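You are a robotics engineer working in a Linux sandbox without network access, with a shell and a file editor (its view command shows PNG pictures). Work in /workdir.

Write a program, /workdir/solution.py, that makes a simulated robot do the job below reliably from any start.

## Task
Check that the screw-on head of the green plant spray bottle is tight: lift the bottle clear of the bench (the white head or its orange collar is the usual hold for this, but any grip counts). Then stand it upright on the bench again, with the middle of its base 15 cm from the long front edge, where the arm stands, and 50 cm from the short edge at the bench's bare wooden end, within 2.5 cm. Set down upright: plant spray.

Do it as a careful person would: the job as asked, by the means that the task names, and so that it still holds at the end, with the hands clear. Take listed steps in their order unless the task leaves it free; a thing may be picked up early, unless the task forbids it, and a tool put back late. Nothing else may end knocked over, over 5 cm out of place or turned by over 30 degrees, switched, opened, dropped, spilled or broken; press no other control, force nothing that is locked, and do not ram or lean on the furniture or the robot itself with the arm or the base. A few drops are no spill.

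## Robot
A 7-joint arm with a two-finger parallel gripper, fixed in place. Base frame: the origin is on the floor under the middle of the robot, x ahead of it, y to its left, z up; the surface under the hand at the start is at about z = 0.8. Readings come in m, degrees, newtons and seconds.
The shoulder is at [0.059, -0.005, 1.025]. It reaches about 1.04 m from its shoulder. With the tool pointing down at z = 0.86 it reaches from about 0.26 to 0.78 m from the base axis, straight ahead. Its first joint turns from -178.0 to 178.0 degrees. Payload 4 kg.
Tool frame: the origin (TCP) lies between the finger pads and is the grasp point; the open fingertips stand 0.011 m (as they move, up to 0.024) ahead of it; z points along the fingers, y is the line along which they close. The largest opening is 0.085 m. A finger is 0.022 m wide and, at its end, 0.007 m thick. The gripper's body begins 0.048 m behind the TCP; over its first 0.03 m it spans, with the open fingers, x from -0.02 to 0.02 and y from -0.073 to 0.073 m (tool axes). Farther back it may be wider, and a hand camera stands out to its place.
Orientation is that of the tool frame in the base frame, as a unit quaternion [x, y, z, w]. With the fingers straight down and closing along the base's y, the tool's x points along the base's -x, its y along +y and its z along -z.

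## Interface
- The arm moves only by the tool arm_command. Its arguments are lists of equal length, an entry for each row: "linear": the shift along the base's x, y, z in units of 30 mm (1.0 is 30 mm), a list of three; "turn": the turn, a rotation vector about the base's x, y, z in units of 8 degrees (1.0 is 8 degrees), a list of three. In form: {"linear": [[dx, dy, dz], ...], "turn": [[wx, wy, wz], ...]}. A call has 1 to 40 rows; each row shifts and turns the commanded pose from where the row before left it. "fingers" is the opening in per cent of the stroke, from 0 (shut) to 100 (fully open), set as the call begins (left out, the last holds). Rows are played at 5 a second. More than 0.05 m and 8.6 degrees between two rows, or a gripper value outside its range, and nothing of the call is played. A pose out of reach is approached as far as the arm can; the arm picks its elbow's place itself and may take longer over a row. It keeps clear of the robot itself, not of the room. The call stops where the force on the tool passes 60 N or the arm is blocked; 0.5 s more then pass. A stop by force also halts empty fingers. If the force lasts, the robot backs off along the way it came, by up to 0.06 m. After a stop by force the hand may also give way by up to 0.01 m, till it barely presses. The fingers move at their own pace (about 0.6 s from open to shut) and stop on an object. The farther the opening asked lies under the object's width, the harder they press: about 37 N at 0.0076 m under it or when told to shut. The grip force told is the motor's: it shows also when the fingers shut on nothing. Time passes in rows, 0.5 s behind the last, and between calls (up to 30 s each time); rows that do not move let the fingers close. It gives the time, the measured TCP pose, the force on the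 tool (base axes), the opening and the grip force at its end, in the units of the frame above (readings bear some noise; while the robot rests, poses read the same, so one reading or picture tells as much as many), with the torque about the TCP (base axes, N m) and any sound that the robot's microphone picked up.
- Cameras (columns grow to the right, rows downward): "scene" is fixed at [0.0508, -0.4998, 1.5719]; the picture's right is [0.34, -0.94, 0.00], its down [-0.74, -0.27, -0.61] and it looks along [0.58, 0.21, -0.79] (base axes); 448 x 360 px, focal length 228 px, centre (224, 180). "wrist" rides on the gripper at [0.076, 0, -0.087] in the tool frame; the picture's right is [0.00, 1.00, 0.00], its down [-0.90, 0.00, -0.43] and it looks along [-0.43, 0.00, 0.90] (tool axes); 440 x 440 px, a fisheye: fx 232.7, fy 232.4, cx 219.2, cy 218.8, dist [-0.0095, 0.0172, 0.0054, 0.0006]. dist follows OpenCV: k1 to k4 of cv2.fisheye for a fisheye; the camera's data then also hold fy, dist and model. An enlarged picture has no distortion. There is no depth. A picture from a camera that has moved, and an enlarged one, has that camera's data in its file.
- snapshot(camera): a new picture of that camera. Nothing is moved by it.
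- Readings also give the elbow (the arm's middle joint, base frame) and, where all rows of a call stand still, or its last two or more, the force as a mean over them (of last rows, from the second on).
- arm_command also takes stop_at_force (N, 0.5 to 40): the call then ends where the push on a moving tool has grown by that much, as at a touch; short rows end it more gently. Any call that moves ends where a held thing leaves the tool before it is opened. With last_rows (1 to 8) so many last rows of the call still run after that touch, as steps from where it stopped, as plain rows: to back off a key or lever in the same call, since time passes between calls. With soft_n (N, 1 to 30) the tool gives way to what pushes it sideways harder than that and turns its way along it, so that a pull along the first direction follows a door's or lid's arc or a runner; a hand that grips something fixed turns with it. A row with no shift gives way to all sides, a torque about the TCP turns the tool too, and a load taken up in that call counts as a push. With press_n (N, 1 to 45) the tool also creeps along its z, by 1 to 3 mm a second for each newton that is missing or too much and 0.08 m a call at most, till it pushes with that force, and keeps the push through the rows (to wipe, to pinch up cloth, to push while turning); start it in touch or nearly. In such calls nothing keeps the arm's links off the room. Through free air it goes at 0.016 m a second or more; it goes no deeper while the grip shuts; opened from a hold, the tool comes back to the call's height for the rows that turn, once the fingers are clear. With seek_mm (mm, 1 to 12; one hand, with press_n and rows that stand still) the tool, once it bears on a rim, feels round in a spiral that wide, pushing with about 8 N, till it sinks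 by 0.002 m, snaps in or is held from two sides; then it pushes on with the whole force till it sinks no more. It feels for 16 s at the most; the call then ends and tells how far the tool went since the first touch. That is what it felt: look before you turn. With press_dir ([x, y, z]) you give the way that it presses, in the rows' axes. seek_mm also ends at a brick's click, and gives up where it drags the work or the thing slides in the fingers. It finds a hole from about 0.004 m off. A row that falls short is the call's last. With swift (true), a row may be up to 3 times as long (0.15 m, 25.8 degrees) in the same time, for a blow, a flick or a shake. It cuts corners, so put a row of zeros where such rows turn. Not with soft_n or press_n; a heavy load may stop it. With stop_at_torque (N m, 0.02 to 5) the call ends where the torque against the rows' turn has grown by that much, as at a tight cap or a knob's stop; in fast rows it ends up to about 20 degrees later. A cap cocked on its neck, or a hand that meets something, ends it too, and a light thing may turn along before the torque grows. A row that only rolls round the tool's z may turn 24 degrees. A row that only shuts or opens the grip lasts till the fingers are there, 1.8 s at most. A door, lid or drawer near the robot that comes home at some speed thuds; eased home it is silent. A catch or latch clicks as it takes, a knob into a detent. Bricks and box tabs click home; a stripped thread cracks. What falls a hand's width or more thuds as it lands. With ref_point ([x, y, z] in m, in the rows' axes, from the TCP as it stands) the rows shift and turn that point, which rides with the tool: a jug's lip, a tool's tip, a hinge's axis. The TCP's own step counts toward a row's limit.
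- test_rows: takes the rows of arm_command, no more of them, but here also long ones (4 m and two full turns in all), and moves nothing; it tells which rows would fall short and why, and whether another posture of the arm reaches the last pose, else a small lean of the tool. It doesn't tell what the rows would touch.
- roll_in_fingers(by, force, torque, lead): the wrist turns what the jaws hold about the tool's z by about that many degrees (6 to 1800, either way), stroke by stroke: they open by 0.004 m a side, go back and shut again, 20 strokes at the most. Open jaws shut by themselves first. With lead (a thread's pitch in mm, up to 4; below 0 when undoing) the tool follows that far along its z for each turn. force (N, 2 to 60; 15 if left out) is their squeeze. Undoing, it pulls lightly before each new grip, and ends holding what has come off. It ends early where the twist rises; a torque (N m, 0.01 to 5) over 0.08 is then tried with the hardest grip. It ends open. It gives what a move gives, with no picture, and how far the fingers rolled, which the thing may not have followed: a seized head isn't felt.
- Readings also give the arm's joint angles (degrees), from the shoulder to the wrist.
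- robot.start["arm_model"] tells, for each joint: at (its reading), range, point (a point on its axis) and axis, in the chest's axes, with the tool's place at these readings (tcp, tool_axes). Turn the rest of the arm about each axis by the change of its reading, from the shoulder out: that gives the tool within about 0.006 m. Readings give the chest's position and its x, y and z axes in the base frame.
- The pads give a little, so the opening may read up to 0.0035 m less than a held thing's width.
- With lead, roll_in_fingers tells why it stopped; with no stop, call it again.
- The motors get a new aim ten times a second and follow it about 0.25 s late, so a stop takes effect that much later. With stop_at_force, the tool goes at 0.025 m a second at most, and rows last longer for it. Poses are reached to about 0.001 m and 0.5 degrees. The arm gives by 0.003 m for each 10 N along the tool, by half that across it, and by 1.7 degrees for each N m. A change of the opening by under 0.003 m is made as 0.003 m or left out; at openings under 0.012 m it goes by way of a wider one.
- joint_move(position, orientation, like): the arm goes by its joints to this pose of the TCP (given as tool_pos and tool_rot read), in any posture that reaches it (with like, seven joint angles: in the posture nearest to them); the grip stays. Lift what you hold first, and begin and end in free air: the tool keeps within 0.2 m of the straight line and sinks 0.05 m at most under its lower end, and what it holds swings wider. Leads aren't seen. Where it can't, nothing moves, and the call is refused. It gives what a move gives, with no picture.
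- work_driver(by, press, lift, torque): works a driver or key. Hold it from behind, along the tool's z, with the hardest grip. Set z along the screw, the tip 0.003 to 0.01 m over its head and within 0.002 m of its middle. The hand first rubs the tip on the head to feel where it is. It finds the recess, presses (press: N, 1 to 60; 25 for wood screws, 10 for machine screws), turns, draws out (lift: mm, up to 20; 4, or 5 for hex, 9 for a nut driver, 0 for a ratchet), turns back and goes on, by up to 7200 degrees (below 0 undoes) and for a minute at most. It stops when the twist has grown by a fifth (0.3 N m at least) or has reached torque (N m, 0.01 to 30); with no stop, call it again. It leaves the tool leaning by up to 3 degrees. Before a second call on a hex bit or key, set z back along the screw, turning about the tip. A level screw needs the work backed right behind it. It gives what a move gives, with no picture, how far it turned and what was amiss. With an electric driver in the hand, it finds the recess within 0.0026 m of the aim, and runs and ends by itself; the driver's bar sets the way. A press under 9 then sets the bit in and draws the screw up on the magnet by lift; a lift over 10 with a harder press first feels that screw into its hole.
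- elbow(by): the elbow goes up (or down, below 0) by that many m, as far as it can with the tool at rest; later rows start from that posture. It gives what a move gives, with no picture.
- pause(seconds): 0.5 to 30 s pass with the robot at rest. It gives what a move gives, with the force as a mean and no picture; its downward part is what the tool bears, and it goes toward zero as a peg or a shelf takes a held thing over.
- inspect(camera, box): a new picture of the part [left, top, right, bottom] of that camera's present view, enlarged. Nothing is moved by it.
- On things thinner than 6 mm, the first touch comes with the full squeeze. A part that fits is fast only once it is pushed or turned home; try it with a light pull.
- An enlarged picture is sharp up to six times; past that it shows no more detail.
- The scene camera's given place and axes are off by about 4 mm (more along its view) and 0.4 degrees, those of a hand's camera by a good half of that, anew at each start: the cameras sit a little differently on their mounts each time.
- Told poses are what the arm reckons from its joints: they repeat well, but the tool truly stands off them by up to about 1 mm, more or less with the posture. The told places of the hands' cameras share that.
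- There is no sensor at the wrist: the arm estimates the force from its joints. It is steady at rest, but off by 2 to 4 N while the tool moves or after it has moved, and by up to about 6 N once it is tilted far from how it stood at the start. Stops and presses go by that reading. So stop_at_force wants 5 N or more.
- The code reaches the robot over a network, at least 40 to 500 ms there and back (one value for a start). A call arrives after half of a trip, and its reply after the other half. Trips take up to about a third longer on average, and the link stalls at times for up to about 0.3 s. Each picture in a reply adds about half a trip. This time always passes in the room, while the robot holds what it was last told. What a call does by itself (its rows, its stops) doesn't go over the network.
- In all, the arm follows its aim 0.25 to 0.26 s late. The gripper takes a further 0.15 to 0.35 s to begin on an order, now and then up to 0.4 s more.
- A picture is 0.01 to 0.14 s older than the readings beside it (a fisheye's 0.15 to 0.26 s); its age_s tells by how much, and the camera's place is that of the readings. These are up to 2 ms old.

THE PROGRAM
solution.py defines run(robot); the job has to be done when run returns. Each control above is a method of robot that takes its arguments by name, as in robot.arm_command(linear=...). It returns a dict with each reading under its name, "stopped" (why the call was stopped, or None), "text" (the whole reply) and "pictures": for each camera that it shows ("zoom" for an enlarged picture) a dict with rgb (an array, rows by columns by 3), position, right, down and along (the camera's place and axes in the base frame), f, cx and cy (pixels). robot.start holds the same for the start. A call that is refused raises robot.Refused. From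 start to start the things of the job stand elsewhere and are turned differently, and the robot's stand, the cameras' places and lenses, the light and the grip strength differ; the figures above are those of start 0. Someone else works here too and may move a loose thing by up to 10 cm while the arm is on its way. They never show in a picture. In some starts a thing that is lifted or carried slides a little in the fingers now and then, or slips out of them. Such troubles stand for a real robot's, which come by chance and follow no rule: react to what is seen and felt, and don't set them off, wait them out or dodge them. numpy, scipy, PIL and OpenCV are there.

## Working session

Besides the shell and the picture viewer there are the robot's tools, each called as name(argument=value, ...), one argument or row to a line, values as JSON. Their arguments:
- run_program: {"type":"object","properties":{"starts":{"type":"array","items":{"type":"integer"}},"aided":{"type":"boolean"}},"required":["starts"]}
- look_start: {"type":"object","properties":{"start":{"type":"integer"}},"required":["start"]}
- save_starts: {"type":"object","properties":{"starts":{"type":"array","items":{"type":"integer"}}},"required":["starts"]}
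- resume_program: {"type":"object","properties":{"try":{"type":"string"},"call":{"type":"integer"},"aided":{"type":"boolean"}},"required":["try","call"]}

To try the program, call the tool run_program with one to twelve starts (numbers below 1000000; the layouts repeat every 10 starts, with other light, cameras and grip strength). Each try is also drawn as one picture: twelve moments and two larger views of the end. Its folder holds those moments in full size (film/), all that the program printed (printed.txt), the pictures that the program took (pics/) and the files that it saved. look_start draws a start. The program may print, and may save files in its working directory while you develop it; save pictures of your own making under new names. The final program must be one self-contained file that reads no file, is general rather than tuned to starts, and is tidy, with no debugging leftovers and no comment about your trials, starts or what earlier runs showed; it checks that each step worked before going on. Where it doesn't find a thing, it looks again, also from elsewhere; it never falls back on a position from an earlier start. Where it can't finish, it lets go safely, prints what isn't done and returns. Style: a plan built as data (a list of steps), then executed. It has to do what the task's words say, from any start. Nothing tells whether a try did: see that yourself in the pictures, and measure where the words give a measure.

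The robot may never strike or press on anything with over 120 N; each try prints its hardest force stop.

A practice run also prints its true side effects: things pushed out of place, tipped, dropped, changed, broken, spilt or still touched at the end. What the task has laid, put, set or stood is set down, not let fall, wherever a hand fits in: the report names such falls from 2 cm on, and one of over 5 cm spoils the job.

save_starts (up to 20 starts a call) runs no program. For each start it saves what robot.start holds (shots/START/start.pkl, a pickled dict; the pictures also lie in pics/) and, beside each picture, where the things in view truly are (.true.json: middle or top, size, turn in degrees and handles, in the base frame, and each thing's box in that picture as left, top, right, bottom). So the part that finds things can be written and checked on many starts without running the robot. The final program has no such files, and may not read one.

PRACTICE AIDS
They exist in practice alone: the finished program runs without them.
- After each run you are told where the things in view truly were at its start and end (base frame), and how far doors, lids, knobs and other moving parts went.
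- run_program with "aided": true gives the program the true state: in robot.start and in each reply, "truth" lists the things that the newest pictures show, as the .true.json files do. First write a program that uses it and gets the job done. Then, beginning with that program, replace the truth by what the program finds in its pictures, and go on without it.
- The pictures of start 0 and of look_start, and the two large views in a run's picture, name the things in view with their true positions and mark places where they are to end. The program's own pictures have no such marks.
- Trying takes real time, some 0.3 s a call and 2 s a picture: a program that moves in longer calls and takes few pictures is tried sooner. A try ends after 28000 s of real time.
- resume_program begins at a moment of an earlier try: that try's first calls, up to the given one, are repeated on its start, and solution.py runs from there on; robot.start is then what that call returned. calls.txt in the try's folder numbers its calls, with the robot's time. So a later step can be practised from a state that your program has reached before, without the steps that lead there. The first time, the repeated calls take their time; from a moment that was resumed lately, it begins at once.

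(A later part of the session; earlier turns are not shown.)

run_program(
  starts=[0],
  aided=true,
)

```text
start 0: the program ran to its end; ended at 28 s after 14 calls; force stops 0; side effects: none; picture: runs/005_start0/film.png
truly, at the start (base frame, m): plant spray middle [0.586, -0.362, 0.912], turned -90.0 degrees; bench front top [0.545, -0.24, 0.8], turned -90.0 degrees; plant spray trigger middle [0.586, -0.331, 0.98], turned to -0.0 degrees (shut 0.0, open 20.0)
truly, at the end (base frame, m): plant spray middle [0.586, -0.362, 0.912], turned -90.0 degrees; bench front top [0.545, -0.24, 0.8], turned -90.0 degrees; plant spray trigger middle [0.586, -0.331, 0.98], turned to -0.0 degrees (shut 0.0, open 20.0)
truly, parts that move: plant spray trigger turns from 0 (shut) to 20 (open) degrees: -0 at the start, -0 to -0 on the way, -0 at the end
l_rot: [-0.706, 0.708, -0.003, 0.002]
wrist_force: [-2.4, 0.5, 0.5]
wrist_torque: [0.02, -0.35, -0.06]
width: 0.0851
gripper_force: 0.1
joint angles: [-35.3, 56.7, -6.8, 8.4, 6.0, 114.6, -56.2]
elbow: [0.3441, -0.207, 1.2561]
out of reach, approached as far as the arm can: row 1 (row 1: joint 4, 6 at its end (1 is at the shoulder); short by 0.01 m and 0.0 degrees)
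joints allow a turn about the tool's z of: [120.0, -230.0]
chest position: [-0.0, -0.0001, 1.0248]
chest axes: [[1.0, 0.0, 0.0], [0.0, 1.0, 0.0], [0.0, 0.0, 1.0]] []
GO [ 0.436 -0.362  1.12 ] time_s: 22.1
tool_pos: [0.4357, -0.3619, 1.12]
tool_rot: [0.0, 0.966, 0.0, 0.259]
wrist_force: [0.2, -2.2, 1.5]
mean force: [-0.18, -1.89, 1.17]
wrist_torque: [0.4, 0.18, 0.19]
width: 0.0851
gripper_force: 0.0
joint angles: [-59.5, 15.6, -0.9, 82.2, -27.2, 68.0, -114.2]
elbow: [0.1129, -0.0998, 1.43]
joints allow a turn about the tool's z of: [60.0, -360.0]
chest position: [-0.0, -0.0001, 1.0248]
chest axes: [[1.0, 0.0, 0.0], [0.0, 1.0, 0.0], [0.0, 0.0, 1.0]] []
GO [ 0.416 -0.362  1.   ] time_s: 24.7
tool_pos: [0.4162, -0.362, 1.0001]
tool_rot: [-0.003, 0.818, 0.003, 0.575]
wrist_force: [-1.6, -0.7, 1.7]
mean force: [-1.38, -0.76, 1.7]
wrist_torque: [0.22, 0.32, 0.3]
width: 0.0851
gripper_force: 0.0
joint angles: [-108.8, 39.6, -41.1, 118.9, -79.3, 44.2, -33.0]
elbow: [-0.032, -0.2491, 1.3509]
joints allow a turn about the tool's z of: [140.0, -350.0]
chest position: [-0.0, -0.0001, 1.0248]
chest axes: [[1.0, 0.0, 0.0], [0.0, 1.0, 0.0], [0.0, 0.0, 1.0]] []
2.47 times; it has an f, cx and cy of its own dict_keys(['stopped', 'text', '2.47 times; it has an f, cx and cy of its own', 'truth', 'pictures']) {'zoom': {'position': array([ 0.3088, -0.3632,  0.9593]), 'right': array([-8.9e-03,  1.0e+00, -3.0e-04]), 'down': array([-9.880e-02, -7.000e-04,  9.951e-01]), 'along': array([0.9951, 0.0089, 0.0988]), 'f': 574.0, 'cx': 217.4, 'cy': 275.0, 'age_s': 0.204}}
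taken dict_keys(['stopped', 'text', 'taken', 'truth', 'pictures'])
GO [ 0.436 -0.362  1.15 ] time_s: 27.9
tool_pos: [0.4364, -0.3619, 1.1505]
tool_rot: [0.001, 0.967, -0.002, 0.256]
wrist_force: [-0.3, -0.1, 0.6]
mean force: [-0.66, -0.6, 1.18]
wrist_torque: [0.08, 0.2, 0.02]
width: 0.0851
gripper_force: 0.0
joint angles: [-56.3, 15.0, 2.9, 77.1, -26.9, 73.1, -116.6]
elbow: [0.1158, -0.094, 1.4311]
joints allow a turn about the tool's z of: [60.0, -360.0]
chest position: [-0.0, -0.0001, 1.0248]
chest axes: [[1.0, 0.0, 0.0], [0.0, 1.0, 0.0], [0.0, 0.0, 1.0]] []
```

```bash
cd /workdir; ls -R runs/005_start0; cat runs/005_start0/calls.txt; head -120 runs/005_start0/printed.txt | cut -c1-400
```

```text
runs/005_start0:
calls.txt
film
film.png
log.pkl
pics
printed.txt
solution.py

runs/005_start0/film:
00_0s.png
01_0s.png
02_7s.png
03_7s.png
04_13s.png
05_13s.png
06_18s.png
07_18s.png
08_25s.png
09_25s.png
10_28s.png
11_28s.png

runs/005_start0/pics:
000_scene.json
000_scene.png
000_wrist.json
000_wrist.png
015_zoom.json
015_zoom.png
016_wrist.json
016_wrist.png
017_zoom.json
017_zoom.png
1 2.0 s arm_command
2 4.7 s arm_command
3 7.2 s arm_command
4 11.8 s arm_command
5 13.0 s arm_command
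6 14.4 s arm_command
7 17.3 s arm_command
8 18.4 s arm_command
9 22.1 s arm_command
10 24.7 s arm_command
11 24.8 s inspect
12 25.0 s snapshot
13 25.2 s inspect
14 27.9 s arm_command
{'plant spray': {'name': 'plant spray', 'centre': [0.586, -0.362, 0.912], 'size': [0.099, 0.052, 0.225], 'yaw': -90.0, 'tilt': 0, 'foot_top_z': [0.8, 1.025]}, 'bench front': {'name': 'bench front', 'top': [0.545, -0.24, 0.8], 'size': [1.1, 0.24], 'yaw': -90.0}, 'plant spray trigger': {'name': 'plant spray trigger', 'centre': [0.586, -0.331, 0.98], 'handles': [[0.586, -0.324, 0.975]], 'moves': 'tur
GO [ 0.474 -0.266  1.2  ] time_s: 2.0
tool_pos: [0.4735, -0.2651, 1.2]
tool_rot: [0.0, 1.0, 0.0, 0.001]
wrist_force: [-1.2, 0.1, 1.0]
mean force: [-1.13, -0.21, 1.38]
wrist_torque: [0.04, -0.19, -0.01]
width: 0.0851
gripper_force: 0.1
joint angles: [-19.8, 28.8, 31.4, 41.8, -15.8, 112.2, -138.2]
elbow: [0.251, -0.075, 1.3919]
joints allow a turn about the tool's z of: [40.0, -330.0]
chest position: [-0.0, -0.0001, 1.0248]
chest axes: [[1.0, 0.0, 0.0], [0.0, 1.0, 0.0], [0.0, 0.0, 1.0]] []
GO [0.5  0.   1.25] time_s: 4.7
tool_pos: [0.5, -0.0007, 1.2503]
tool_rot: [0.001, 0.992, 0.0, 0.13]
wrist_force: [0.2, -0.5, 1.8]
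mean force: [-0.54, -0.54, 1.79]
wrist_torque: [0.3, 0.13, 0.02]
width: 0.0851
gripper_force: 0.0
joint angles: [18.0, 8.9, 24.0, 61.3, -4.9, 95.6, -176.0]
elbow: [0.126, 0.015, 1.4399]
joints allow a turn about the tool's z of: [0.0, -360.0]
chest position: [-0.0, -0.0001, 1.0248]
chest axes: [[1.0, 0.0, 0.0], [0.0, 1.0, 0.0], [0.0, 0.0, 1.0]] []
GO [0.55 0.45 1.2 ] time_s: 7.2
tool_pos: [0.5216, 0.1943, 1.2268]
tool_rot: [-0.001, 0.997, 0.001, 0.074]
wrist_force: [-0.3, -1.7, 0.0]
wrist_torque: [0.24, 0.01, 0.1]
width: 0.0851
gripper_force: 0.0
joint angles: [55.7, 38.1, 94.0, 45.0, -50.4, 117.5, -175.5]
elbow: [0.2192, 0.2109, 1.3522]
out of reach, approached as far as the arm can: row 7 (row 7: joint 6, 7 at its end (1 is at the shoulder); short by 0.03 m and 1.0 degrees)
joints allow a turn about the tool's z of: [0.0, -360.0]
chest position: [-0.0, -0.0001, 1.0248]
chest axes: [[1.0, 0.0, 0.0], [0.0, 1.0, 0.0], [0.0, 0.0, 1.0]] []
GO [ 0.536 -0.362  1.2  ] time_s: 11.8
tool_pos: [0.5327, -0.2581, 1.2036]
tool_rot: [-0.001, 1.0, 0.0, 0.015]
wrist_force: [-0.7, -0.1, 1.5]
wrist_torque: [0.13, 0.0, -0.02]
width: 0.0851
gripper_force: 0.0
joint angles: [-29.5, 37.7, -1.3, 22.8, 0.1, 118.0, -151.3]
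elbow: [0.281, -0.131, 1.3581]
out of reach, approached as far as the arm can: row 14 (row 14: joint 6 at its end (1 is at the shoulder); short by 0.035 m and 1.0 degrees)
joints allow a turn about the tool's z of: [20.0, -330.0]
chest position: [-0.0, -0.0001, 1.0248]
chest axes: [[1.0, 0.0, 0.0], [0.0, 1.0, 0.0], [0.0, 0.0, 1.0]] []
GO [ 0.586 -0.362  1.12 ] time_s: 13.0
tool_pos: [0.5557, -0.3054, 1.163]
tool_rot: [-0.001, 1.0, -0.003, 0.015]
wrist_force: [0.1, -0.6, 2.4]
wrist_torque: [0.27, 0.12, 0.14]
width: 0.0851
gripper_force: 0.1
joint angles: [-32.1, 44.8, -0.5, 16.9, -0.2, 116.6, -148.2]
elbow: [0.3079, -0.1619, 1.323]
out of reach, approached as far as the arm can: row 3 (row 3: joint 6 at its end (1 is at the shoulder); short by 0.02 m and 1.0 degrees)
joints allow a turn about the tool's z of: [30.0, -330.0]
chest position: [-0.0, -0.0001, 1.0248]
chest axes: [[1.0, 0.0, 0.0], [0.0, 1.0, 0.0], [0.0, 0.0, 1.0]] []
GO [ 0.586 -0.362  1.12 ] time_s: 14.4
tool_pos: [0.5623, -0.319, 1.1515]
tool_rot: [-0.196, 0.981, -0.005, 0.013]
wrist_force: [-1.1, 1.4, 3.2]
wrist_torque: [-0.15, -0.1, 0.05]
width: 0.0851
gripper_force: 0.0
joint angles: [-33.1, 48.1, -2.0, 12.3, 1.1, 118.0, -125.1]
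elbow: [0.3201, -0.175, 1.3058]
out of reach, approached as far as the arm can: row 4 (row 4: joint 6 at its end (1 is at the shoulder); short by 0.007 m and 8.0 degrees)
joints allow a turn about the tool's z of: [50.0, -300.0]
chest position: [-0.0, -0.0001, 1.0248]
chest axes: [[1.0, 0.0, 0.0], [0.0, 1.0, 0.0], [0.0, 0.0, 1.0]] []
GO [ 0.586 -0.362  1.06 ] time_s: 17.3
tool_pos: [0.5857, -0.3617, 1.0591]
tool_rot: [-0.706, 0.708, -0.003, 0.002]
wrist_force: [0.0, -0.9, 1.2]
mean force: [-0.4, -1.19, 0.92]
wrist_torque: [0.21, 0.07, 0.04]
width: 0.0851
gripper_force: 0.0
joint angles: [-36.0, 53.1, -7.4, 20.5, 6.0, 106.3, -56.9]
elbow: [0.3279, -0.202, 1.278]
joints allow a turn about the tool's z of: [120.0, -230.0]
chest position: [-0.0, -0.0001, 1.0248]
chest axes: [[1.0, 0.0, 0.0], [0.0, 1.0, 0.0], [0.0, 0.0, 1.0]] []
GO [ 0.586 -0.362  1.12 ] time_s: 18.4
tool_pos: [0.5854, -0.3616, 1.0801]
tool_rot: [-0.706, 0.708, -0.003, 0.002]
wrist_force: [-2.4, 0.5, 0.5]
wrist_torque: [0.02, -0.35, -0.06]
width: 0.0851
gripper_force: 0.1
joint angles: [-35.3, 56.7, -6.8, 8.4, 6.0, 114.6, -56.2]
elbow: [0.3441, -0.207, 1.2561]
out of reach, approached as far as the arm can: row 1 (row 1: joint 4, 6 at its end (1 is at the shoulder); short by 0.01 m and 0.0 degrees)
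joints allow a turn about the tool's z of: [120.0, -230.0]
chest position: [-0.0, -0.0001, 1.0248]
chest axes: [[1.0, 0.0, 0.0], [0.0, 1.0, 0.0], [0.0, 0.0, 1.0]] []
GO [ 0.436 -0.362  1.12 ] time_s: 22.1
tool_pos: [0.4357, -0.3619, 1.12]
tool_rot: [0.0, 0.966, 0.0, 0.259]
wrist_force: [0.2, -2.2, 1.5]
mean force: [-0.18, -1.89, 1.17]
wrist_torque: [0.4, 0.18, 0.19]
width: 0.0851
gripper_force: 0.0
joint angles: [-59.5, 15.6, -0.9, 82.2, -27.2, 68.0, -114.2]
elbow: [0.1129, -0.0998, 1.43]
joints allow a turn about the tool's z of: [60.0, -360.0]
chest position: [-0.0, -0.0001, 1.0248]
chest axes: [[1.0, 0.0, 0.0], [0.0, 1.0, 0.0], [0.0, 0.0, 1.0]] []
GO [ 0.416 -0.362  1.   ] time_s: 24.7
tool_pos: [0.4162, -0.362, 1.0001]
```

View /workdir/runs/005_start0/film.png

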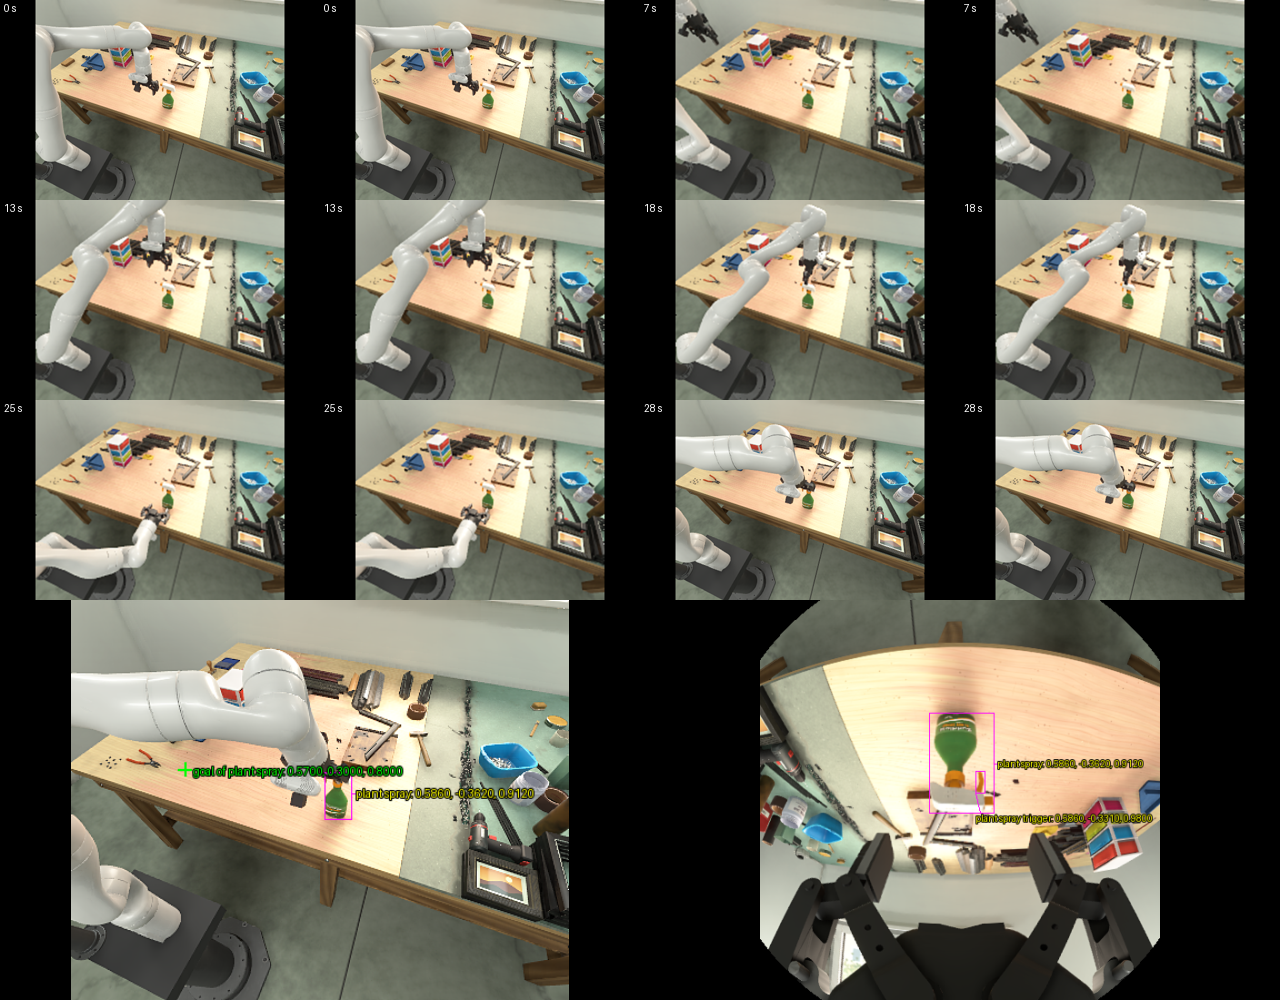

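```bash
cd /workdir; python3 -c "
import cv2,numpy as np
a=[cv2.imread(f'runs/005_start0/pics/{n}.png') for n in ['015_zoom','016_wrist','017_zoom']]
print([x.shape for x in a])
a=[cv2.resize(x,(int(x.shape[1]*600/x.shape[0]),600)) for x in a]
cv2.imwrite('mine/a.png',np.hstack(a))"; cat runs/005_start0/pics/01*.json
```

```text
[(440, 440, 3), (440, 440, 3), (360, 448, 3)]
{"position": [0.3088, -0.3632, 0.9593], "right": [-0.0089, 1.0, -0.0003], "down": [-0.0988, -0.0007, 0.9951], "along": [0.9951, 0.0089, 0.0988], "f": 574.0, "cx": 217.4, "cy": 275.0, "age_s": 0.204}{"position": [0.3088, -0.3633, 0.9593], "right": [-0.009, 1.0, -0.0005], "down": [-0.0986, -0.0005, 0.9951], "along": [0.9951, 0.009, 0.0986], "f": 232.7, "cx": 219.2, "cy": 218.8, "fy": 232.4, "dist": [-0.0095, 0.0172, 0.0054, 0.0006], "model": "fisheye", "age_s": 0.181}{"position": [0.0508, -0.4998, 1.5719], "right": [0.3427, -0.9395, 0.0], "down": [-0.7418, -0.2706, -0.6136], "along": [0.5765, 0.2103, -0.7896], "f": 1172.6, "cx": 167.4, "cy": 231.4, "age_s": 0.042}
```

View /workdir/mine/a.png

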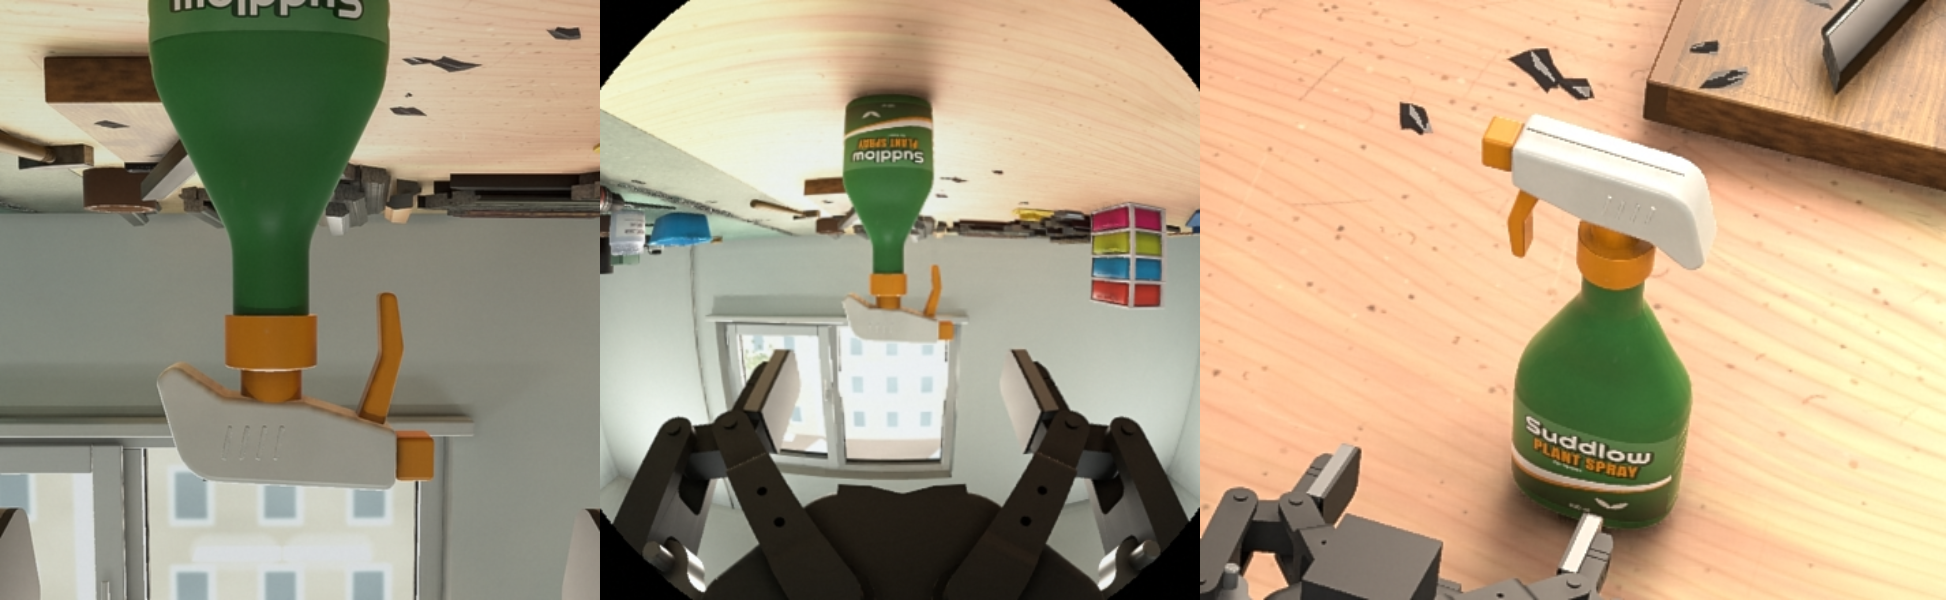

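```bash
cd /workdir; mkdir -p dev; cat > dev/kin.py <<'EOF'
import numpy as np, pickle
from scipy.spatial.transform import Rotation as Rot
from scipy.optimize import least_squares
S=pickle.load(open('/workdir/shots/0/start.pkl','rb'))
M=S['arm_model']; CH=np.array(S['chest position'])
P=np.array(M['point']);A=np.array(M['axis']);A/=np.linalg.norm(A,axis=1)[:,None];Q0=np.array(M['at']);RG=np.array(M['range'])
def rv(a,t):
    K=np.array([[0,-a[2],a[1]],[a[2],0,-a[0]],[-a[1],a[0],0]])
    return np.eye(3)+np.sin(t)*K+(1-np.cos(t))*K@K
def fk(q,full=False):
    R=np.eye(3);t=np.zeros(3);pts=[]
    for i in range(7):
        pts.append(R@P[i]+t+CH)
        Ri=rv(A[i],np.radians(q[i]-Q0[i]))
        t=t+R@(P[i]-Ri@P[i]);R=R@Ri
    p=R@np.array(M['tcp'])+t+CH; T=R@np.array(M['tool_axes']).T
    return (p,T,pts) if full else (p,T)
def tool(az,pitch):
    # camera above/outward
    return (Rot.from_euler('z',az,degrees=True)*Rot.from_euler('y',180-pitch,degrees=True)*Rot.from_euler('z',180,degrees=True)).as_matrix()
def ik(p,T,q0,w=1e-4):
    def f(q):
        pp,TT=fk(q)
        return np.r_[pp-p,0.3*Rot.from_matrix(TT@T.T).as_rotvec(),w*np.radians(q-q0)]
    r=least_squares(f,np.clip(q0,RG[:,0]+1,RG[:,1]-1),bounds=(RG[:,0],RG[:,1]),max_nfev=60)
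    return r.x,np.linalg.norm(r.fun[:6])
if __name__=='__main__':
    print(tool(0,0).round(2),tool(0,90).round(2))
    print(fk([0,10,0,90,0,80,0]))
    for az in (20,45,70):
      print('az',az)
      for x in (0.40,0.47,0.55,0.65,0.75,0.82):
        row=''
        for y in (-0.5,-0.37,-0.2,-0.08,0.08,0.3):
            T=tool(az,90);p=np.array([x,y,0.965]);w=p-0.31*T[:,2]
            q,e=ik(p,T,np.array([np.degrees(np.arctan2(w[1],w[0]-0.06)),40,0,110,0,-60,0.]))
            row+=f'{"ok " if e<2e-3 else "NO "}{str(q.round().astype(int).tolist()).replace(" ",""):34s}'
        print(x,row)
EOF
python3 dev/kin.py
```

```text
[[ 1.  0.  0.]
 [ 0. -1.  0.]
 [ 0.  0. -1.]] [[-0. -0.  1.]
 [ 0. -1.  0.]
 [ 1.  0.  0.]]
(array([0.44264543, 0.00124907, 1.07511714]), array([[ 1.00000224e+00, -1.25796155e-04,  1.81230875e-05],
       [-1.25589172e-04, -1.00000003e+00,  1.51674748e-04],
       [ 1.81340396e-05, -1.51046700e-04, -1.00000220e+00]]))
az 20
0.4 ok [-78,67,15,69,91,-110,-43]        ok [-82,57,3,100,102,-98,-22]        ok [-84,53,-4,132,101,-86,4]         NO [-122,101,-73,145,63,-3,47]       NO [-105,126,-52,145,53,-18,91]      NO [64,61,-18,145,-63,-117,-14]      
0.47 ok [-80,68,-2,66,98,-95,-46]         ok [-75,58,1,97,95,-94,-25]          ok [-73,53,-5,128,90,-86,1]          NO [-105,103,-78,145,8,-21,100]      NO [-80,126,-74,145,16,-38,116]      NO [46,59,-17,145,-39,-117,-2]       
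0.55 ok [-72,70,0,59,92,-91,-50]          ok [-65,59,4,91,86,-91,-29]          ok [-59,53,-3,122,78,-86,-5]         ok [-50,55,-9,138,64,-89,14]         NO [-59,115,-84,145,12,-64,108]      ok [40,54,-5,137,-24,-102,-1]        
0.65 ok [-66,76,-6,46,92,-82,-58]         ok [-58,63,0,80,80,-83,-36]          ok [-46,55,0,110,67,-83,-14]         ok [-36,53,-5,124,53,-85,0]          ok [-7,53,-3,133,26,-95,5]           ok [34,53,2,123,-13,-86,0]           
0.75 ok [-53,88,31,17,56,-82,-77]         ok [-52,69,-4,64,79,-74,-45]         ok [-36,58,3,94,60,-77,-24]          ok [-26,55,-2,107,47,-77,-12]        ok [-6,54,-3,115,25,-79,-3]          ok [27,55,1,107,-6,-72,1]            
0.82 NO [-50,94,138,2,-49,-68,-87]        ok [-41,75,13,49,66,-75,-56]         ok [-33,63,1,81,59,-70,-31]          ok [-22,59,-1,94,45,-69,-19]         ok [-5,57,-2,101,25,-69,-8]          ok [23,59,1,93,-3,-62,1]             
az 45
0.4 ok [-85,95,-80,13,175,-117,-82]      ok [-80,66,-2,70,117,-111,-39]       ok [-71,55,5,108,117,-101,-13]       ok [-70,53,-3,129,113,-87,1]         NO [-95,101,-72,145,59,-3,52]        NO [-28,126,-75,145,31,-66,110]      
0.47 NO [-76,95,-82,2,175,-117,-84]       ok [-69,68,6,65,105,-113,-42]        ok [-63,56,4,103,108,-100,-19]       ok [-58,53,0,124,103,-91,-4]         ok [-47,58,-14,144,80,-81,23]        NO [-27,114,-85,145,13,-70,107]      
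0.55 NO [-70,95,-83,2,175,-109,-84]       ok [-67,72,-3,56,105,-104,-51]       ok [-55,58,4,95,99,-98,-26]          ok [-47,54,1,114,92,-92,-12]         ok [-33,54,-7,132,73,-86,7]          ok [14,54,-4,136,29,-97,8]           
0.65 NO [-61,94,139,2,-48,-100,-87]       ok [-59,79,-5,37,100,-100,-64]       ok [-46,63,5,81,90,-95,-36]          ok [-38,57,2,100,84,-89,-23]         ok [-22,54,-2,116,67,-84,-9]         ok [10,53,-3,119,34,-82,-2]          
0.75 NO [-55,94,139,2,-48,-89,-87]        NO [-49,94,138,2,-48,-94,-87]        ok [-40,69,3,62,85,-89,-49]          ok [-32,62,1,82,79,-83,-35]          ok [-15,58,3,97,63,-80,-24]          ok [8,57,-2,99,38,-70,-13]           
0.82 NO [-51,94,139,2,-48,-81,-88]        NO [-45,94,139,2,-49,-85,-87]        ok [-39,77,-2,42,89,-83,-61]         ok [-30,68,-3,65,81,-77,-45]         ok [-16,63,-2,81,66,-71,-32]         ok [9,62,1,84,42,-63,-22]            
az 70
0.4 NO [-87,92,-77,26,175,-117,-80]      NO [-86,92,-75,38,175,-117,-78]      ok [-65,61,-1,85,130,-113,-26]       ok [-57,55,1,108,126,-101,-13]       ok [-45,53,-4,131,113,-86,2]         ok [-9,58,-15,145,68,-86,25]         
0.47 NO [-78,93,-78,17,175,-117,-82]      NO [-76,93,-78,27,175,-117,-80]      ok [-58,64,1,77,121,-114,-32]        ok [-50,57,2,99,118,-103,-20]        ok [-35,53,0,121,105,-91,-6]         ok [-4,54,-8,133,69,-86,8]           
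0.55 NO [-69,94,-80,7,175,-117,-83]       NO [-66,94,-80,15,175,-117,-82]      ok [-50,69,5,64,109,-116,-41]        ok [-44,61,0,87,111,-103,-30]        ok [-26,55,3,108,97,-95,-17]         ok [-1,53,-3,118,70,-85,-7]          
0.65 NO [-62,94,-81,2,175,-111,-84]       NO [-55,95,-82,2,175,-115,-84]       ok [-49,79,-13,40,114,-108,-61]      ok [-32,67,12,68,94,-109,-43]        ok [-21,60,4,89,91,-95,-31]          ok [3,57,4,98,69,-84,-24]            
0.75 NO [-54,93,139,2,-47,-101,-87]       NO [-48,94,139,2,-47,-105,-87]       NO [-38,94,138,2,-47,-107,-87]       ok [-34,79,-5,39,100,-99,-63]        ok [-18,68,3,65,87,-92,-47]          ok [2,65,1,75,73,-78,-39]            
0.82 NO [-51,93,139,2,-47,-94,-88]        NO [-45,94,139,2,-47,-97,-88]        NO [-35,94,139,2,-48,-99,-87]        NO [-27,94,138,2,-48,-97,-87]        ok [-19,78,-3,41,92,-87,-62]         ok [1,72,0,54,78,-73,-52]            
```

```bash
cd /workdir; cat > dev/aided1.py <<'EOF'
import numpy as np, pickle, time
from scipy.spatial.transform import Rotation as Rot

def tool(az,pitch):
    return Rot.from_euler('z',az,degrees=True)*Rot.from_euler('y',180-pitch,degrees=True)*Rot.from_euler('z',180,degrees=True)

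def run(robot):
    st={'r':robot.start}
    log=[]
    def show(tag,r):
        print(tag,r.get('time_s'),r.get('tool_pos'),'F',r.get('wrist_force'),r.get('mean force'),'T',r.get('wrist_torque'),'w',r.get('width'),r.get('gripper_force'),'q',r.get('joint angles'),r['stopped'],[k for k in r if k not in robot.start and k not in('mean force',"joints allow a turn about the tool's z of")])
    def go(p,R,step=0.035,tag='go',**kw):
        r=st['r']
        d=np.array(p)-r['tool_pos']; w=(R*Rot.from_quat(r['tool_rot']).inv()).as_rotvec(degrees=True)
        n=int(min(38,max(1,np.ceil(np.linalg.norm(d)/step),np.ceil(np.linalg.norm(w)/7.5))))
        r=robot.arm_command(linear=[list(d/n/0.03)]*n+[[0,0,0]]*2,turn=[list(w/n/8)]*n+[[0,0,0]]*2,**kw)
        st['r']=r; show(f'{tag} {np.round(p,3)}',r)
        return r
    def look(tag,cam='wrist',box=None):
        z=robot.snapshot(camera=cam) if box is None else robot.inspect(camera=cam,box=box)
        th={t['name']:t for t in z['truth']}
        log.append(dict(tag=tag,pic=list(z['pictures'].values())[0],truth=th,state={k:v for k,v in st['r'].items() if k!='pictures'}))
        b=th.get('plant spray')
        print('   look',tag,b and (b['centre'],b['yaw'],b['tilt'],b['foot_top_z']),th.get('plant spray trigger',{}).get('now'))
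        if b: st['b']=b
        if 'bench front' in th: st['bench']=th['bench front']
        return th
    def axis():
        b=st['b'];y=np.radians(b['yaw']+180)
        return np.array(b['centre'][:2])-0.008*np.array([np.cos(y),np.sin(y)]),b['yaw']+180
    for t in robot.start['truth']:
        if t['name']=='plant spray': st['b']=t
        if t['name']=='bench front': st['bench']=t
    try:
        p=np.array(robot.start['tool_pos']); R0=Rot.from_quat(robot.start['tool_rot'])
        p2=p.copy(); p2[2]=1.15; 
        go(p2,R0)
        s=np.sign(st['r']['joint angles'][6])
        st['r']=robot.arm_command(linear=[[0,0,0]]*10,turn=[[0,0,-s*20/8]]*8+[[0,0,0]]*2); show('roll',st['r'])
        go([0.45,-0.1,1.27],tool(0,28)); look('centre')
        go([0.5,0.38,1.25],tool(55,28)); look('corner')
        go([0.45,-0.1,1.27],tool(0,28)); look('centre2')
        top=st['bench']['top']; goal=np.array([top[0]+0.025,top[1]+0.54])
        for back,z,pitch in [(0.2,1.08,65),(0.12,0.965,90),(0.06,0.965,90),(0,0.965,90)]:
            for k in range(3):
                c,yaw=axis(); az=yaw-45; a=np.array([np.cos(np.radians(az)),np.sin(np.radians(az))])
                go(np.r_[c-back*a,z],tool(az,pitch),fingers=70); look(f'back{back}')
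                if np.linalg.norm(axis()[0]-c)<0.003: break
                print('MOVED',axis()[0]-c)
                if back<0.12:
                    go(np.r_[c-0.2*a,z],tool(az,pitch)); c,yaw=axis(); go(np.r_[c-0.2*a,z],tool(az,pitch))
        R=tool(az,90)
        st['r']=robot.arm_command(linear=[[0,0,0]]*6,turn=[[0,0,0]]*6,fingers=0); show('close',st['r']); look('closed')
        go(np.r_[c,z+0.07],R,step=0.01,tag='lift'); look('lifted')
        st['r']=robot.pause(seconds=1); show('pause',st['r']); look('lifted2')
        for i in range(1,5):
            go(np.r_[c+(goal-c)*i/4,z+0.04],R,step=0.02,tag='carry'); look('carry')
        go(np.r_[goal,z-0.005],R,step=0.003,stop_at_force=7,tag='down'); look('down')
        st['r']=robot.arm_command(linear=[[0,0,0]]*6,turn=[[0,0,0]]*6,fingers=70); show('open',st['r']); look('opened')
        go(np.r_[goal-0.12*a,z],R,step=0.02); look('after')
        go(np.r_[goal-0.2*a,1.08],tool(az,65)); look('after2')
    finally:
        pickle.dump(log,open('log.pkl','wb'))
EOF
cp dev/aided1.py solution.py
```

```text
(no output)
```

run_program(
  starts=[0,2,6],
  aided=true,
)

```text
start 0: the program ran to its end; ended at 55 s after 38 calls; force stops 0; side effects: none; picture: runs/006_start0/film.png
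truly, at the start (base frame, m): plant spray middle [0.586, -0.362, 0.912], turned -90.0 degrees; bench front top [0.545, -0.24, 0.8], turned -90.0 degrees; plant spray trigger middle [0.586, -0.331, 0.98], turned to -0.0 degrees (shut 0.0, open 20.0)
truly, at the end (base frame, m): plant spray middle [0.57, 0.309, 0.912], turned -92.0 degrees; bench front top [0.545, -0.24, 0.8], turned -90.0 degrees; plant spray trigger middle [0.571, 0.34, 0.98], turned to -0.0 degrees (shut 0.0, open 20.0); flat-nose pliers middle [0.552, 0.493, 0.807], turned -90.0 degrees; pliers handle middle [0.585, 0.502, 0.806], turned to 14.0 degrees (shut 0.0, open 14.0); red mini drawer middle [0.948, 0.206, 0.996], slid to 0.0 (shut 0.0, open 0.088); blue mini drawer middle [0.948, 0.206, 0.938], slid to -0.0 (shut 0.0, open 0.088); mini drawer tower middle [0.948, 0.212, 0.919], turned -90.0 degrees; corner clamp middle [0.861, 0.469, 0.817], turned -90.0 degrees; green mini drawer middle [0.948, 0.206, 0.88], slid to -0.0 (shut 0.0, open 0.088)
truly, parts that move: plant spray trigger turns from 0 (shut) to 20 (open) degrees: -0 at the start, -0 to -0 on the way, -0 at the end; drill speed switch slides from 0 (shut) to 10 (open) mm: 0 at the start, 0 to 0 on the way, 0 at the end; red mini drawer slides from 0 (shut) to 88 (open) mm: 0 at the start, 0 to 0 on the way, 0 at the end; blue mini drawer slides from 0 (shut) to 88 (open) mm: -0 at the start, -0 to -0 on the way, -0 at the end; front clamp screw turns from 0 (shut) to 1440 (open) degrees: 0 at the start, 0 to 0 on the way, 0 at the end; green mini drawer slides from 0 (shut) to 88 (open) mm: -0 at the start, -0 to -0 on the way, -0 at the end; front clamp jaw slides from 0 (shut) to 12 (open) mm: 0 at the start, 0 to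 0 on the way, 0 at the end; pliers handle turns from 0 (shut) to 14 (open) degrees: 14 at the start, 14 to 14 on the way, 14 at the end
.869, 1.095]) -0.0
pause 32.5 [0.5863, -0.3701, 1.0345] F [0.7, -1.6, -4.2] [0.82, -1.53, -4.28] T [0.01, 0.13, 0.44] w 0.0323 36.6 q [-76.0, 73.4, -40.4, 50.5, -48.7, 88.4, 112.4] None []
   look lifted2 ([0.588, -0.36, 0.982], -93.0, 1, [0.869, 1.095]) -0.0
carry [ 0.582 -0.202  1.005] 35.5 [0.5819, -0.2025, 1.0054] F [0.6, -1.3, -4.6] [0.53, -0.79, -4.54] T [-0.01, 0.21, 0.43] w 0.0323 37.1 q [-79.1, 65.3, -44.8, 90.0, -55.5, 65.5, 135.0] None []
   look carry ([0.583, -0.193, 0.953], -92.0, 1, [0.84, 1.066]) -0.0
carry [ 0.578 -0.035  1.005] 38.6 [0.5782, -0.0349, 1.0048] F [-0.3, -0.5, -4.8] [-0.12, -0.46, -4.48] T [0.08, 0.16, 0.04] w 0.0323 36.7 q [-76.1, 65.8, -55.8, 116.4, -76.6, 42.3, 161.9] None []
   look carry ([0.58, -0.026, 0.953], -93.0, 1, [0.84, 1.066]) -0.0
carry [0.574 0.133 1.005] 42.5 [0.5737, 0.1322, 1.0051] F [-1.6, -2.2, -4.0] [-1.31, -1.92, -3.82] T [0.0, 0.17, 0.1] w 0.0323 36.8 q [-8.6, 45.6, 10.6, 133.6, -119.4, 95.8, 175.3] None []
   look carry ([0.575, 0.142, 0.953], -93.0, 1, [0.84, 1.066]) -0.0
carry [0.57  0.3   1.005] 45.6 [0.5705, 0.2999, 1.0049] F [-0.3, -1.9, -3.5] [-0.25, -0.95, -3.83] T [0.03, 0.25, 0.16] w 0.0323 36.8 q [24.8, 45.7, 12.5, 134.5, -151.4, 93.6, 172.0] None []
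   look carry ([0.571, 0.31, 0.953], -93.0, 1, [0.84, 1.066]) -0.0
down [0.57 0.3  0.96] 49.7 [0.5703, 0.2997, 0.9648] F [1.0, 0.1, -1.0] None T [-0.14, 0.19, 0.25] w 0.0323 36.6 q [27.1, 54.0, 15.4, 133.6, -153.2, 101.6, 171.9] stopped in row 16: the force on the tool changed by as much as was asked; the commanded pose now lies on the row's line, as far along as the tool got ['stopped in row 16']
   look down ([0.571, 0.31, 0.913], -93.0, 1, [0.8, 1.026]) -0.0
open 52.2 [0.5703, 0.2997, 0.9647] F [-0.7, -0.7, 0.4] [-0.26, -0.56, 0.07] T [0.02, 0.11, 0.14] w 0.0597 0.1 q [27.2, 54.0, 15.4, 133.6, -153.2, 101.5, 171.9] None []
   look opened ([0.57, 0.309, 0.912], -92.0, 0, [0.8, 1.025]) -0.0
go [0.485 0.215 0.965] 54.1 [0.519, 0.2478, 0.9657] F [-0.7, 0.1, 2.4] None T [0.08, 0.3, 0.1] w 0.0597 0.1 q [24.4, 57.9, 23.7, 144.6, -143.7, 117.4, 175.3] None ['out of reach, approached as far as the arm can']
   look after ([0.57, 0.309, 0.912], -92.0, 0, [0.8, 1.025]) -0.0
go [0.429 0.159 1.08 ] 55.1 [0.5176, 0.2465, 0.9675] F [0.5, -0.9, 0.4] None T [0.06, 0.06, 0.18] w 0.0597 0.1 q [24.3, 57.1, 24.1, 145.0, -143.1, 116.7, 174.9] None ['out of reach, approached as far as the arm can']
   look after2 ([0.57, 0.309, 0.912], -92.0, 0, [0.8, 1.025]) -0.0

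start 2: the program ran to its end; ended at 46 s after 38 calls; force stops 0; side effects: none; picture: runs/006_start2/film.png
truly, at the start (base frame, m): plant spray middle [0.468, -0.087, 0.912], turned -90.0 degrees; bench front top [0.545, -0.29, 0.8], turned -90.0 degrees; plant spray trigger middle [0.468, -0.056, 0.98], turned to -0.0 degrees (shut 0.0, open 20.0)
truly, at the end (base frame, m): plant spray middle [0.571, 0.26, 0.912], turned -92.0 degrees; bench front top [0.545, -0.29, 0.8], turned -90.0 degrees; plant spray trigger middle [0.572, 0.291, 0.98], turned to -0.0 degrees (shut 0.0, open 20.0); flat-nose pliers middle [0.552, 0.441, 0.807], turned -90.0 degrees; pliers handle middle [0.585, 0.45, 0.806], turned to 14.0 degrees (shut 0.0, open 14.0); front clamp screw middle [0.708, 0.41, 0.823], turned to 0.0 degrees (shut 0.0, open 1440.0); front clamp jaw middle [0.76, 0.41, 0.821], slid to 0.0 (shut 0.0, open 0.012); blue mini drawer middle [0.948, 0.156, 0.938], slid to -0.0 (shut 0.0, open 0.088); red mini drawer middle [0.948, 0.156, 0.996], slid to 0.0 (shut 0.0, open 0.088); mini drawer tower middle [0.948, 0.162, 0.919], turned -90.0 degrees
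truly, parts that move: plant spray trigger turns from 0 (shut) to 20 (open) degrees: -0 at the start, -0 to -0 on the way, -0 at the end; front clamp screw turns from 0 (shut) to 1440 (open) degrees: 0 at the start, 0 to 0 on the way, 0 at the end; pliers handle turns from 0 (shut) to 14 (open) degrees: 14 at the start, 14 to 14 on the way, 14 at the end; red mini drawer slides from 0 (shut) to 88 (open) mm: 0 at the start, 0 to 0 on the way, 0 at the end; blue mini drawer slides from 0 (shut) to 88 (open) mm: -0 at the start, -0 to -0 on the way, -0 at the end; front clamp jaw slides from 0 (shut) to 12 (open) mm: 0 at the start, 0 to 0 on the way, 0 at the end; green mini drawer slides from 0 (shut) to 88 (open) mm: -0 at the start, -0 to -0 on the way, -0 at the end; pink mini drawer slides from 0 (shut) to 88 (open) mm: -0 at the start, -0 to -0 on the way, -0 at the end
 1.096]) -0.0
pause 28.9 [0.4687, -0.0947, 1.0349] F [-1.2, 1.6, -6.2] [-1.18, 1.59, -6.29] T [-0.25, -0.21, -0.29] w 0.0325 33.0 q [-102.0, 102.0, -101.2, 120.9, 31.9, 31.6, 59.0] None []
   look lifted2 ([0.469, -0.086, 0.983], -92.0, 0, [0.87, 1.096]) -0.0
carry [ 0.494 -0.009  1.005] 30.9 [0.4932, -0.0087, 1.0053] F [-0.9, -0.9, -2.7] [-0.71, -0.11, -3.19] T [-0.43, 0.06, 0.14] w 0.0325 33.0 q [-93.2, 98.2, -89.5, 130.7, 38.9, 9.1, 57.3] None []
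   look carry ([0.494, 0.0, 0.954], -92.0, 0, [0.841, 1.066]) -0.0
carry [0.519 0.078 1.005] 33.0 [0.5191, 0.0775, 1.0043] F [-0.2, 0.1, -5.7] [-0.59, 0.64, -5.48] T [-0.18, -0.31, 0.05] w 0.0325 32.6 q [-76.8, 87.4, -78.7, 136.9, 37.5, -18.2, 57.6] None []
   look carry ([0.52, 0.086, 0.953], -92.0, 0, [0.84, 1.065]) -0.0
carry [0.545 0.164 1.005] 35.1 [0.5451, 0.1639, 1.0048] F [0.2, 0.8, -3.9] [0.28, 1.02, -4.06] T [-0.46, -0.13, -0.01] w 0.0325 32.6 q [-56.7, 81.3, -73.0, 138.2, 29.5, -40.0, 61.5] None []
   look carry ([0.545, 0.173, 0.953], -92.0, 0, [0.84, 1.066]) -0.0
carry [0.57  0.25  1.005] 37.1 [0.5703, 0.2502, 1.0049] F [-0.9, 2.4, -5.1] [-0.78, 2.0, -4.83] T [-0.16, -0.22, -0.36] w 0.0325 33.3 q [-38.5, 79.6, -71.9, 134.3, 21.2, -53.1, 64.3] None []
   look carry ([0.571, 0.259, 0.953], -92.0, 0, [0.84, 1.066]) -0.0
down [0.57 0.25 0.96] 41.0 [0.57, 0.2506, 0.9643] F [-0.3, 0.2, -2.9] None T [-0.42, -0.03, 0.04] w 0.0318 33.1 q [-37.9, 85.8, -67.2, 133.3, 27.9, -54.4, 65.9] stopped in row 16: the force on the tool changed by as much as was asked; the commanded pose now lies on the row's line, as far along as the tool got ['stopped in row 16']
   look down ([0.571, 0.259, 0.913], -92.0, 0, [0.8, 1.025]) -0.0
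open 43.5 [0.57, 0.2505, 0.9643] F [-1.0, 1.7, -0.2] [-0.85, 1.37, -0.59] T [-0.31, -0.13, -0.27] w 0.0595 0.1 q [-37.9, 85.9, -67.2, 133.3, 27.9, -54.4, 65.8] None []
   look opened ([0.571, 0.26, 0.912], -92.0, 0, [0.8, 1.025]) -0.0
go [0.485 0.165 0.965] 45.4 [0.5029, 0.1819, 0.9653] F [0.6, 0.2, -0.1] None T [-0.27, -0.37, -0.03] w 0.0595 0.0 q [-52.9, 88.8, -65.0, 145.1, 33.0, -51.5, 70.5] None ['out of reach, approached as far as the arm can']
   look after ([0.571, 0.26, 0.912], -92.0, 0, [0.8, 1.025]) -0.0
go [0.429 0.109 1.08 ] 46.3 [0.503, 0.1816, 0.9661] F [-1.5, 2.5, -0.8] None T [-0.26, -0.44, -0.4] w 0.0595 0.1 q [-53.6, 89.8, -66.3, 145.1, 31.5, -50.2, 72.2] None ['out of reach, approached as far as the arm can']
   look after2 ([0.571, 0.26, 0.912], -92.0, 0, [0.8, 1.025]) -0.0

start 6: the program ran to its end; ended at 53 s after 38 calls; force stops 0; side effects: none; picture: runs/006_start6/film.png
truly, at the start (base frame, m): plant spray middle [0.711, -0.083, 0.912], turned -90.0 degrees; bench front top [0.645, -0.29, 0.8], turned -90.0 degrees
truly, at the end (base frame, m): plant spray middle [0.672, 0.259, 0.912], turned -92.0 degrees; plant spray trigger middle [0.673, 0.29, 0.98], turned to -0.0 degrees (shut 0.0, open 20.0); flat-nose pliers middle [0.652, 0.401, 0.807], turned -90.0 degrees; pliers handle middle [0.685, 0.41, 0.806], turned to 14.0 degrees (shut 0.0, open 14.0)
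truly, parts that move: plant spray trigger turns from 0 (shut) to 20 (open) degrees: -0 at the start, -0 to -0 on the way, -0 at the end; blue mini drawer slides from 0 (shut) to 88 (open) mm: -0 at the start, -0 to -0 on the way, -0 at the end; red mini drawer slides from 0 (shut) to 88 (open) mm: 0 at the start, 0 to 0 on the way, 0 at the end; green mini drawer slides from 0 (shut) to 88 (open) mm: -0 at the start, -0 to -0 on the way, -0 at the end; pink mini drawer slides from 0 (shut) to 88 (open) mm: -0 at the start, -0 to -0 on the way, -0 at the end; pliers handle turns from 0 (shut) to 14 (open) degrees: 14 at the start, 14 to 14 on the way, 14 at the end; front clamp screw turns from 0 (shut) to 1440 (open) degrees: 0 at the start, 0 to 0 on the way, 0 at the end; front clamp jaw slides from 0 (shut) to 12 (open) mm: 0 at the start, 0 to 0 on the way, 0 at the end
]
   look lifted ([0.713, -0.082, 0.982], -92.0, 0, [0.869, 1.095]) -0.0
pause 31.8 [0.7107, -0.0908, 1.0345] F [-0.3, 0.0, -5.5] [-0.3, 0.05, -5.5] T [0.25, -0.22, -0.26] w 0.0325 26.3 q [-64.3, 68.1, -55.7, 87.4, -62.1, 46.1, 135.0] None []
   look lifted2 ([0.713, -0.082, 0.982], -92.0, 0, [0.869, 1.095]) -0.0
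carry [ 0.701 -0.006  1.005] 34.1 [0.7006, -0.0061, 1.0048] F [1.7, -1.4, -5.9] [1.72, -1.3, -5.81] T [0.16, -0.39, 0.12] w 0.0325 27.1 q [-62.6, 73.3, -62.9, 99.1, -72.7, 32.0, 152.6] None []
   look carry ([0.702, 0.003, 0.952], -92.0, 1, [0.839, 1.065]) -0.0
carry [0.69  0.08  1.005] 36.8 [0.6911, 0.0797, 1.0048] F [-0.6, -1.6, -7.6] [-0.66, -1.53, -7.43] T [0.43, -0.57, -0.11] w 0.0325 26.8 q [-50.2, 63.8, -50.5, 107.6, -102.2, 42.7, 174.4] None []
   look carry ([0.692, 0.089, 0.952], -92.0, 1, [0.839, 1.065]) -0.0
carry [0.68  0.165 1.005] 39.1 [0.6796, 0.1644, 1.0052] F [-0.2, -1.9, -7.0] [0.02, -2.02, -6.84] T [0.33, -0.37, -0.1] w 0.0325 27.0 q [-21.2, 50.4, -19.4, 114.8, -123.7, 68.7, 175.3] None []
   look carry ([0.681, 0.174, 0.953], -92.0, 1, [0.84, 1.066]) -0.0
carry [0.67  0.25  1.005] 41.3 [0.6705, 0.2501, 1.0053] F [-1.2, -2.0, -7.0] [-0.78, -2.01, -7.02] T [0.28, -0.5, -0.06] w 0.0325 27.0 q [-2.5, 48.5, -9.7, 116.9, -137.3, 74.3, 175.5] None []
   look carry ([0.672, 0.26, 0.953], -92.0, 0, [0.84, 1.065]) -0.0
down [0.67 0.25 0.96] 45.6 [0.6707, 0.2502, 0.965] F [-1.6, -1.2, -2.9] None T [0.18, -0.3, -0.4] w 0.0325 26.7 q [11.1, 54.1, 9.5, 116.6, -140.7, 87.7, 167.9] stopped in row 17: the force on the tool changed by as much as was asked; the commanded pose now lies on the row's line, as far along as the tool got ['stopped in row 17']
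   look down ([0.672, 0.26, 0.912], -92.0, 0, [0.8, 1.025]) -0.0
open 48.1 [0.6707, 0.2502, 0.9649] F [-0.9, -0.7, -0.9] [-1.09, -0.88, -1.28] T [0.24, -0.42, -0.26] w 0.0597 0.0 q [11.1, 54.1, 9.5, 116.6, -140.7, 87.7, 167.9] None []
   look opened ([0.672, 0.259, 0.912], -92.0, 0, [0.8, 1.025]) -0.0
go [0.585 0.165 0.965] 50.7 [0.5852, 0.1648, 0.9655] F [-0.2, 0.5, 1.1] [-0.39, 0.47, 1.0] T [0.14, -0.03, -0.18] w 0.0597 0.0 q [4.4, 54.5, 19.4, 132.1, -128.0, 105.7, 174.3] None []
   look after ([0.672, 0.259, 0.912], -92.0, 0, [0.8, 1.025]) -0.0
go [0.529 0.109 1.08 ] 52.9 [0.528, 0.1083, 1.0797] F [0.5, -0.7, -0.9] [0.27, -0.85, -0.96] T [0.29, -0.22, -0.14] w 0.0597 0.1 q [20.0, 11.1, 45.0, 128.3, -91.0, 64.1, 130.4] None []
   look after2 ([0.672, 0.259, 0.912], -92.0, 0, [0.8, 1.025]) -0.0
```

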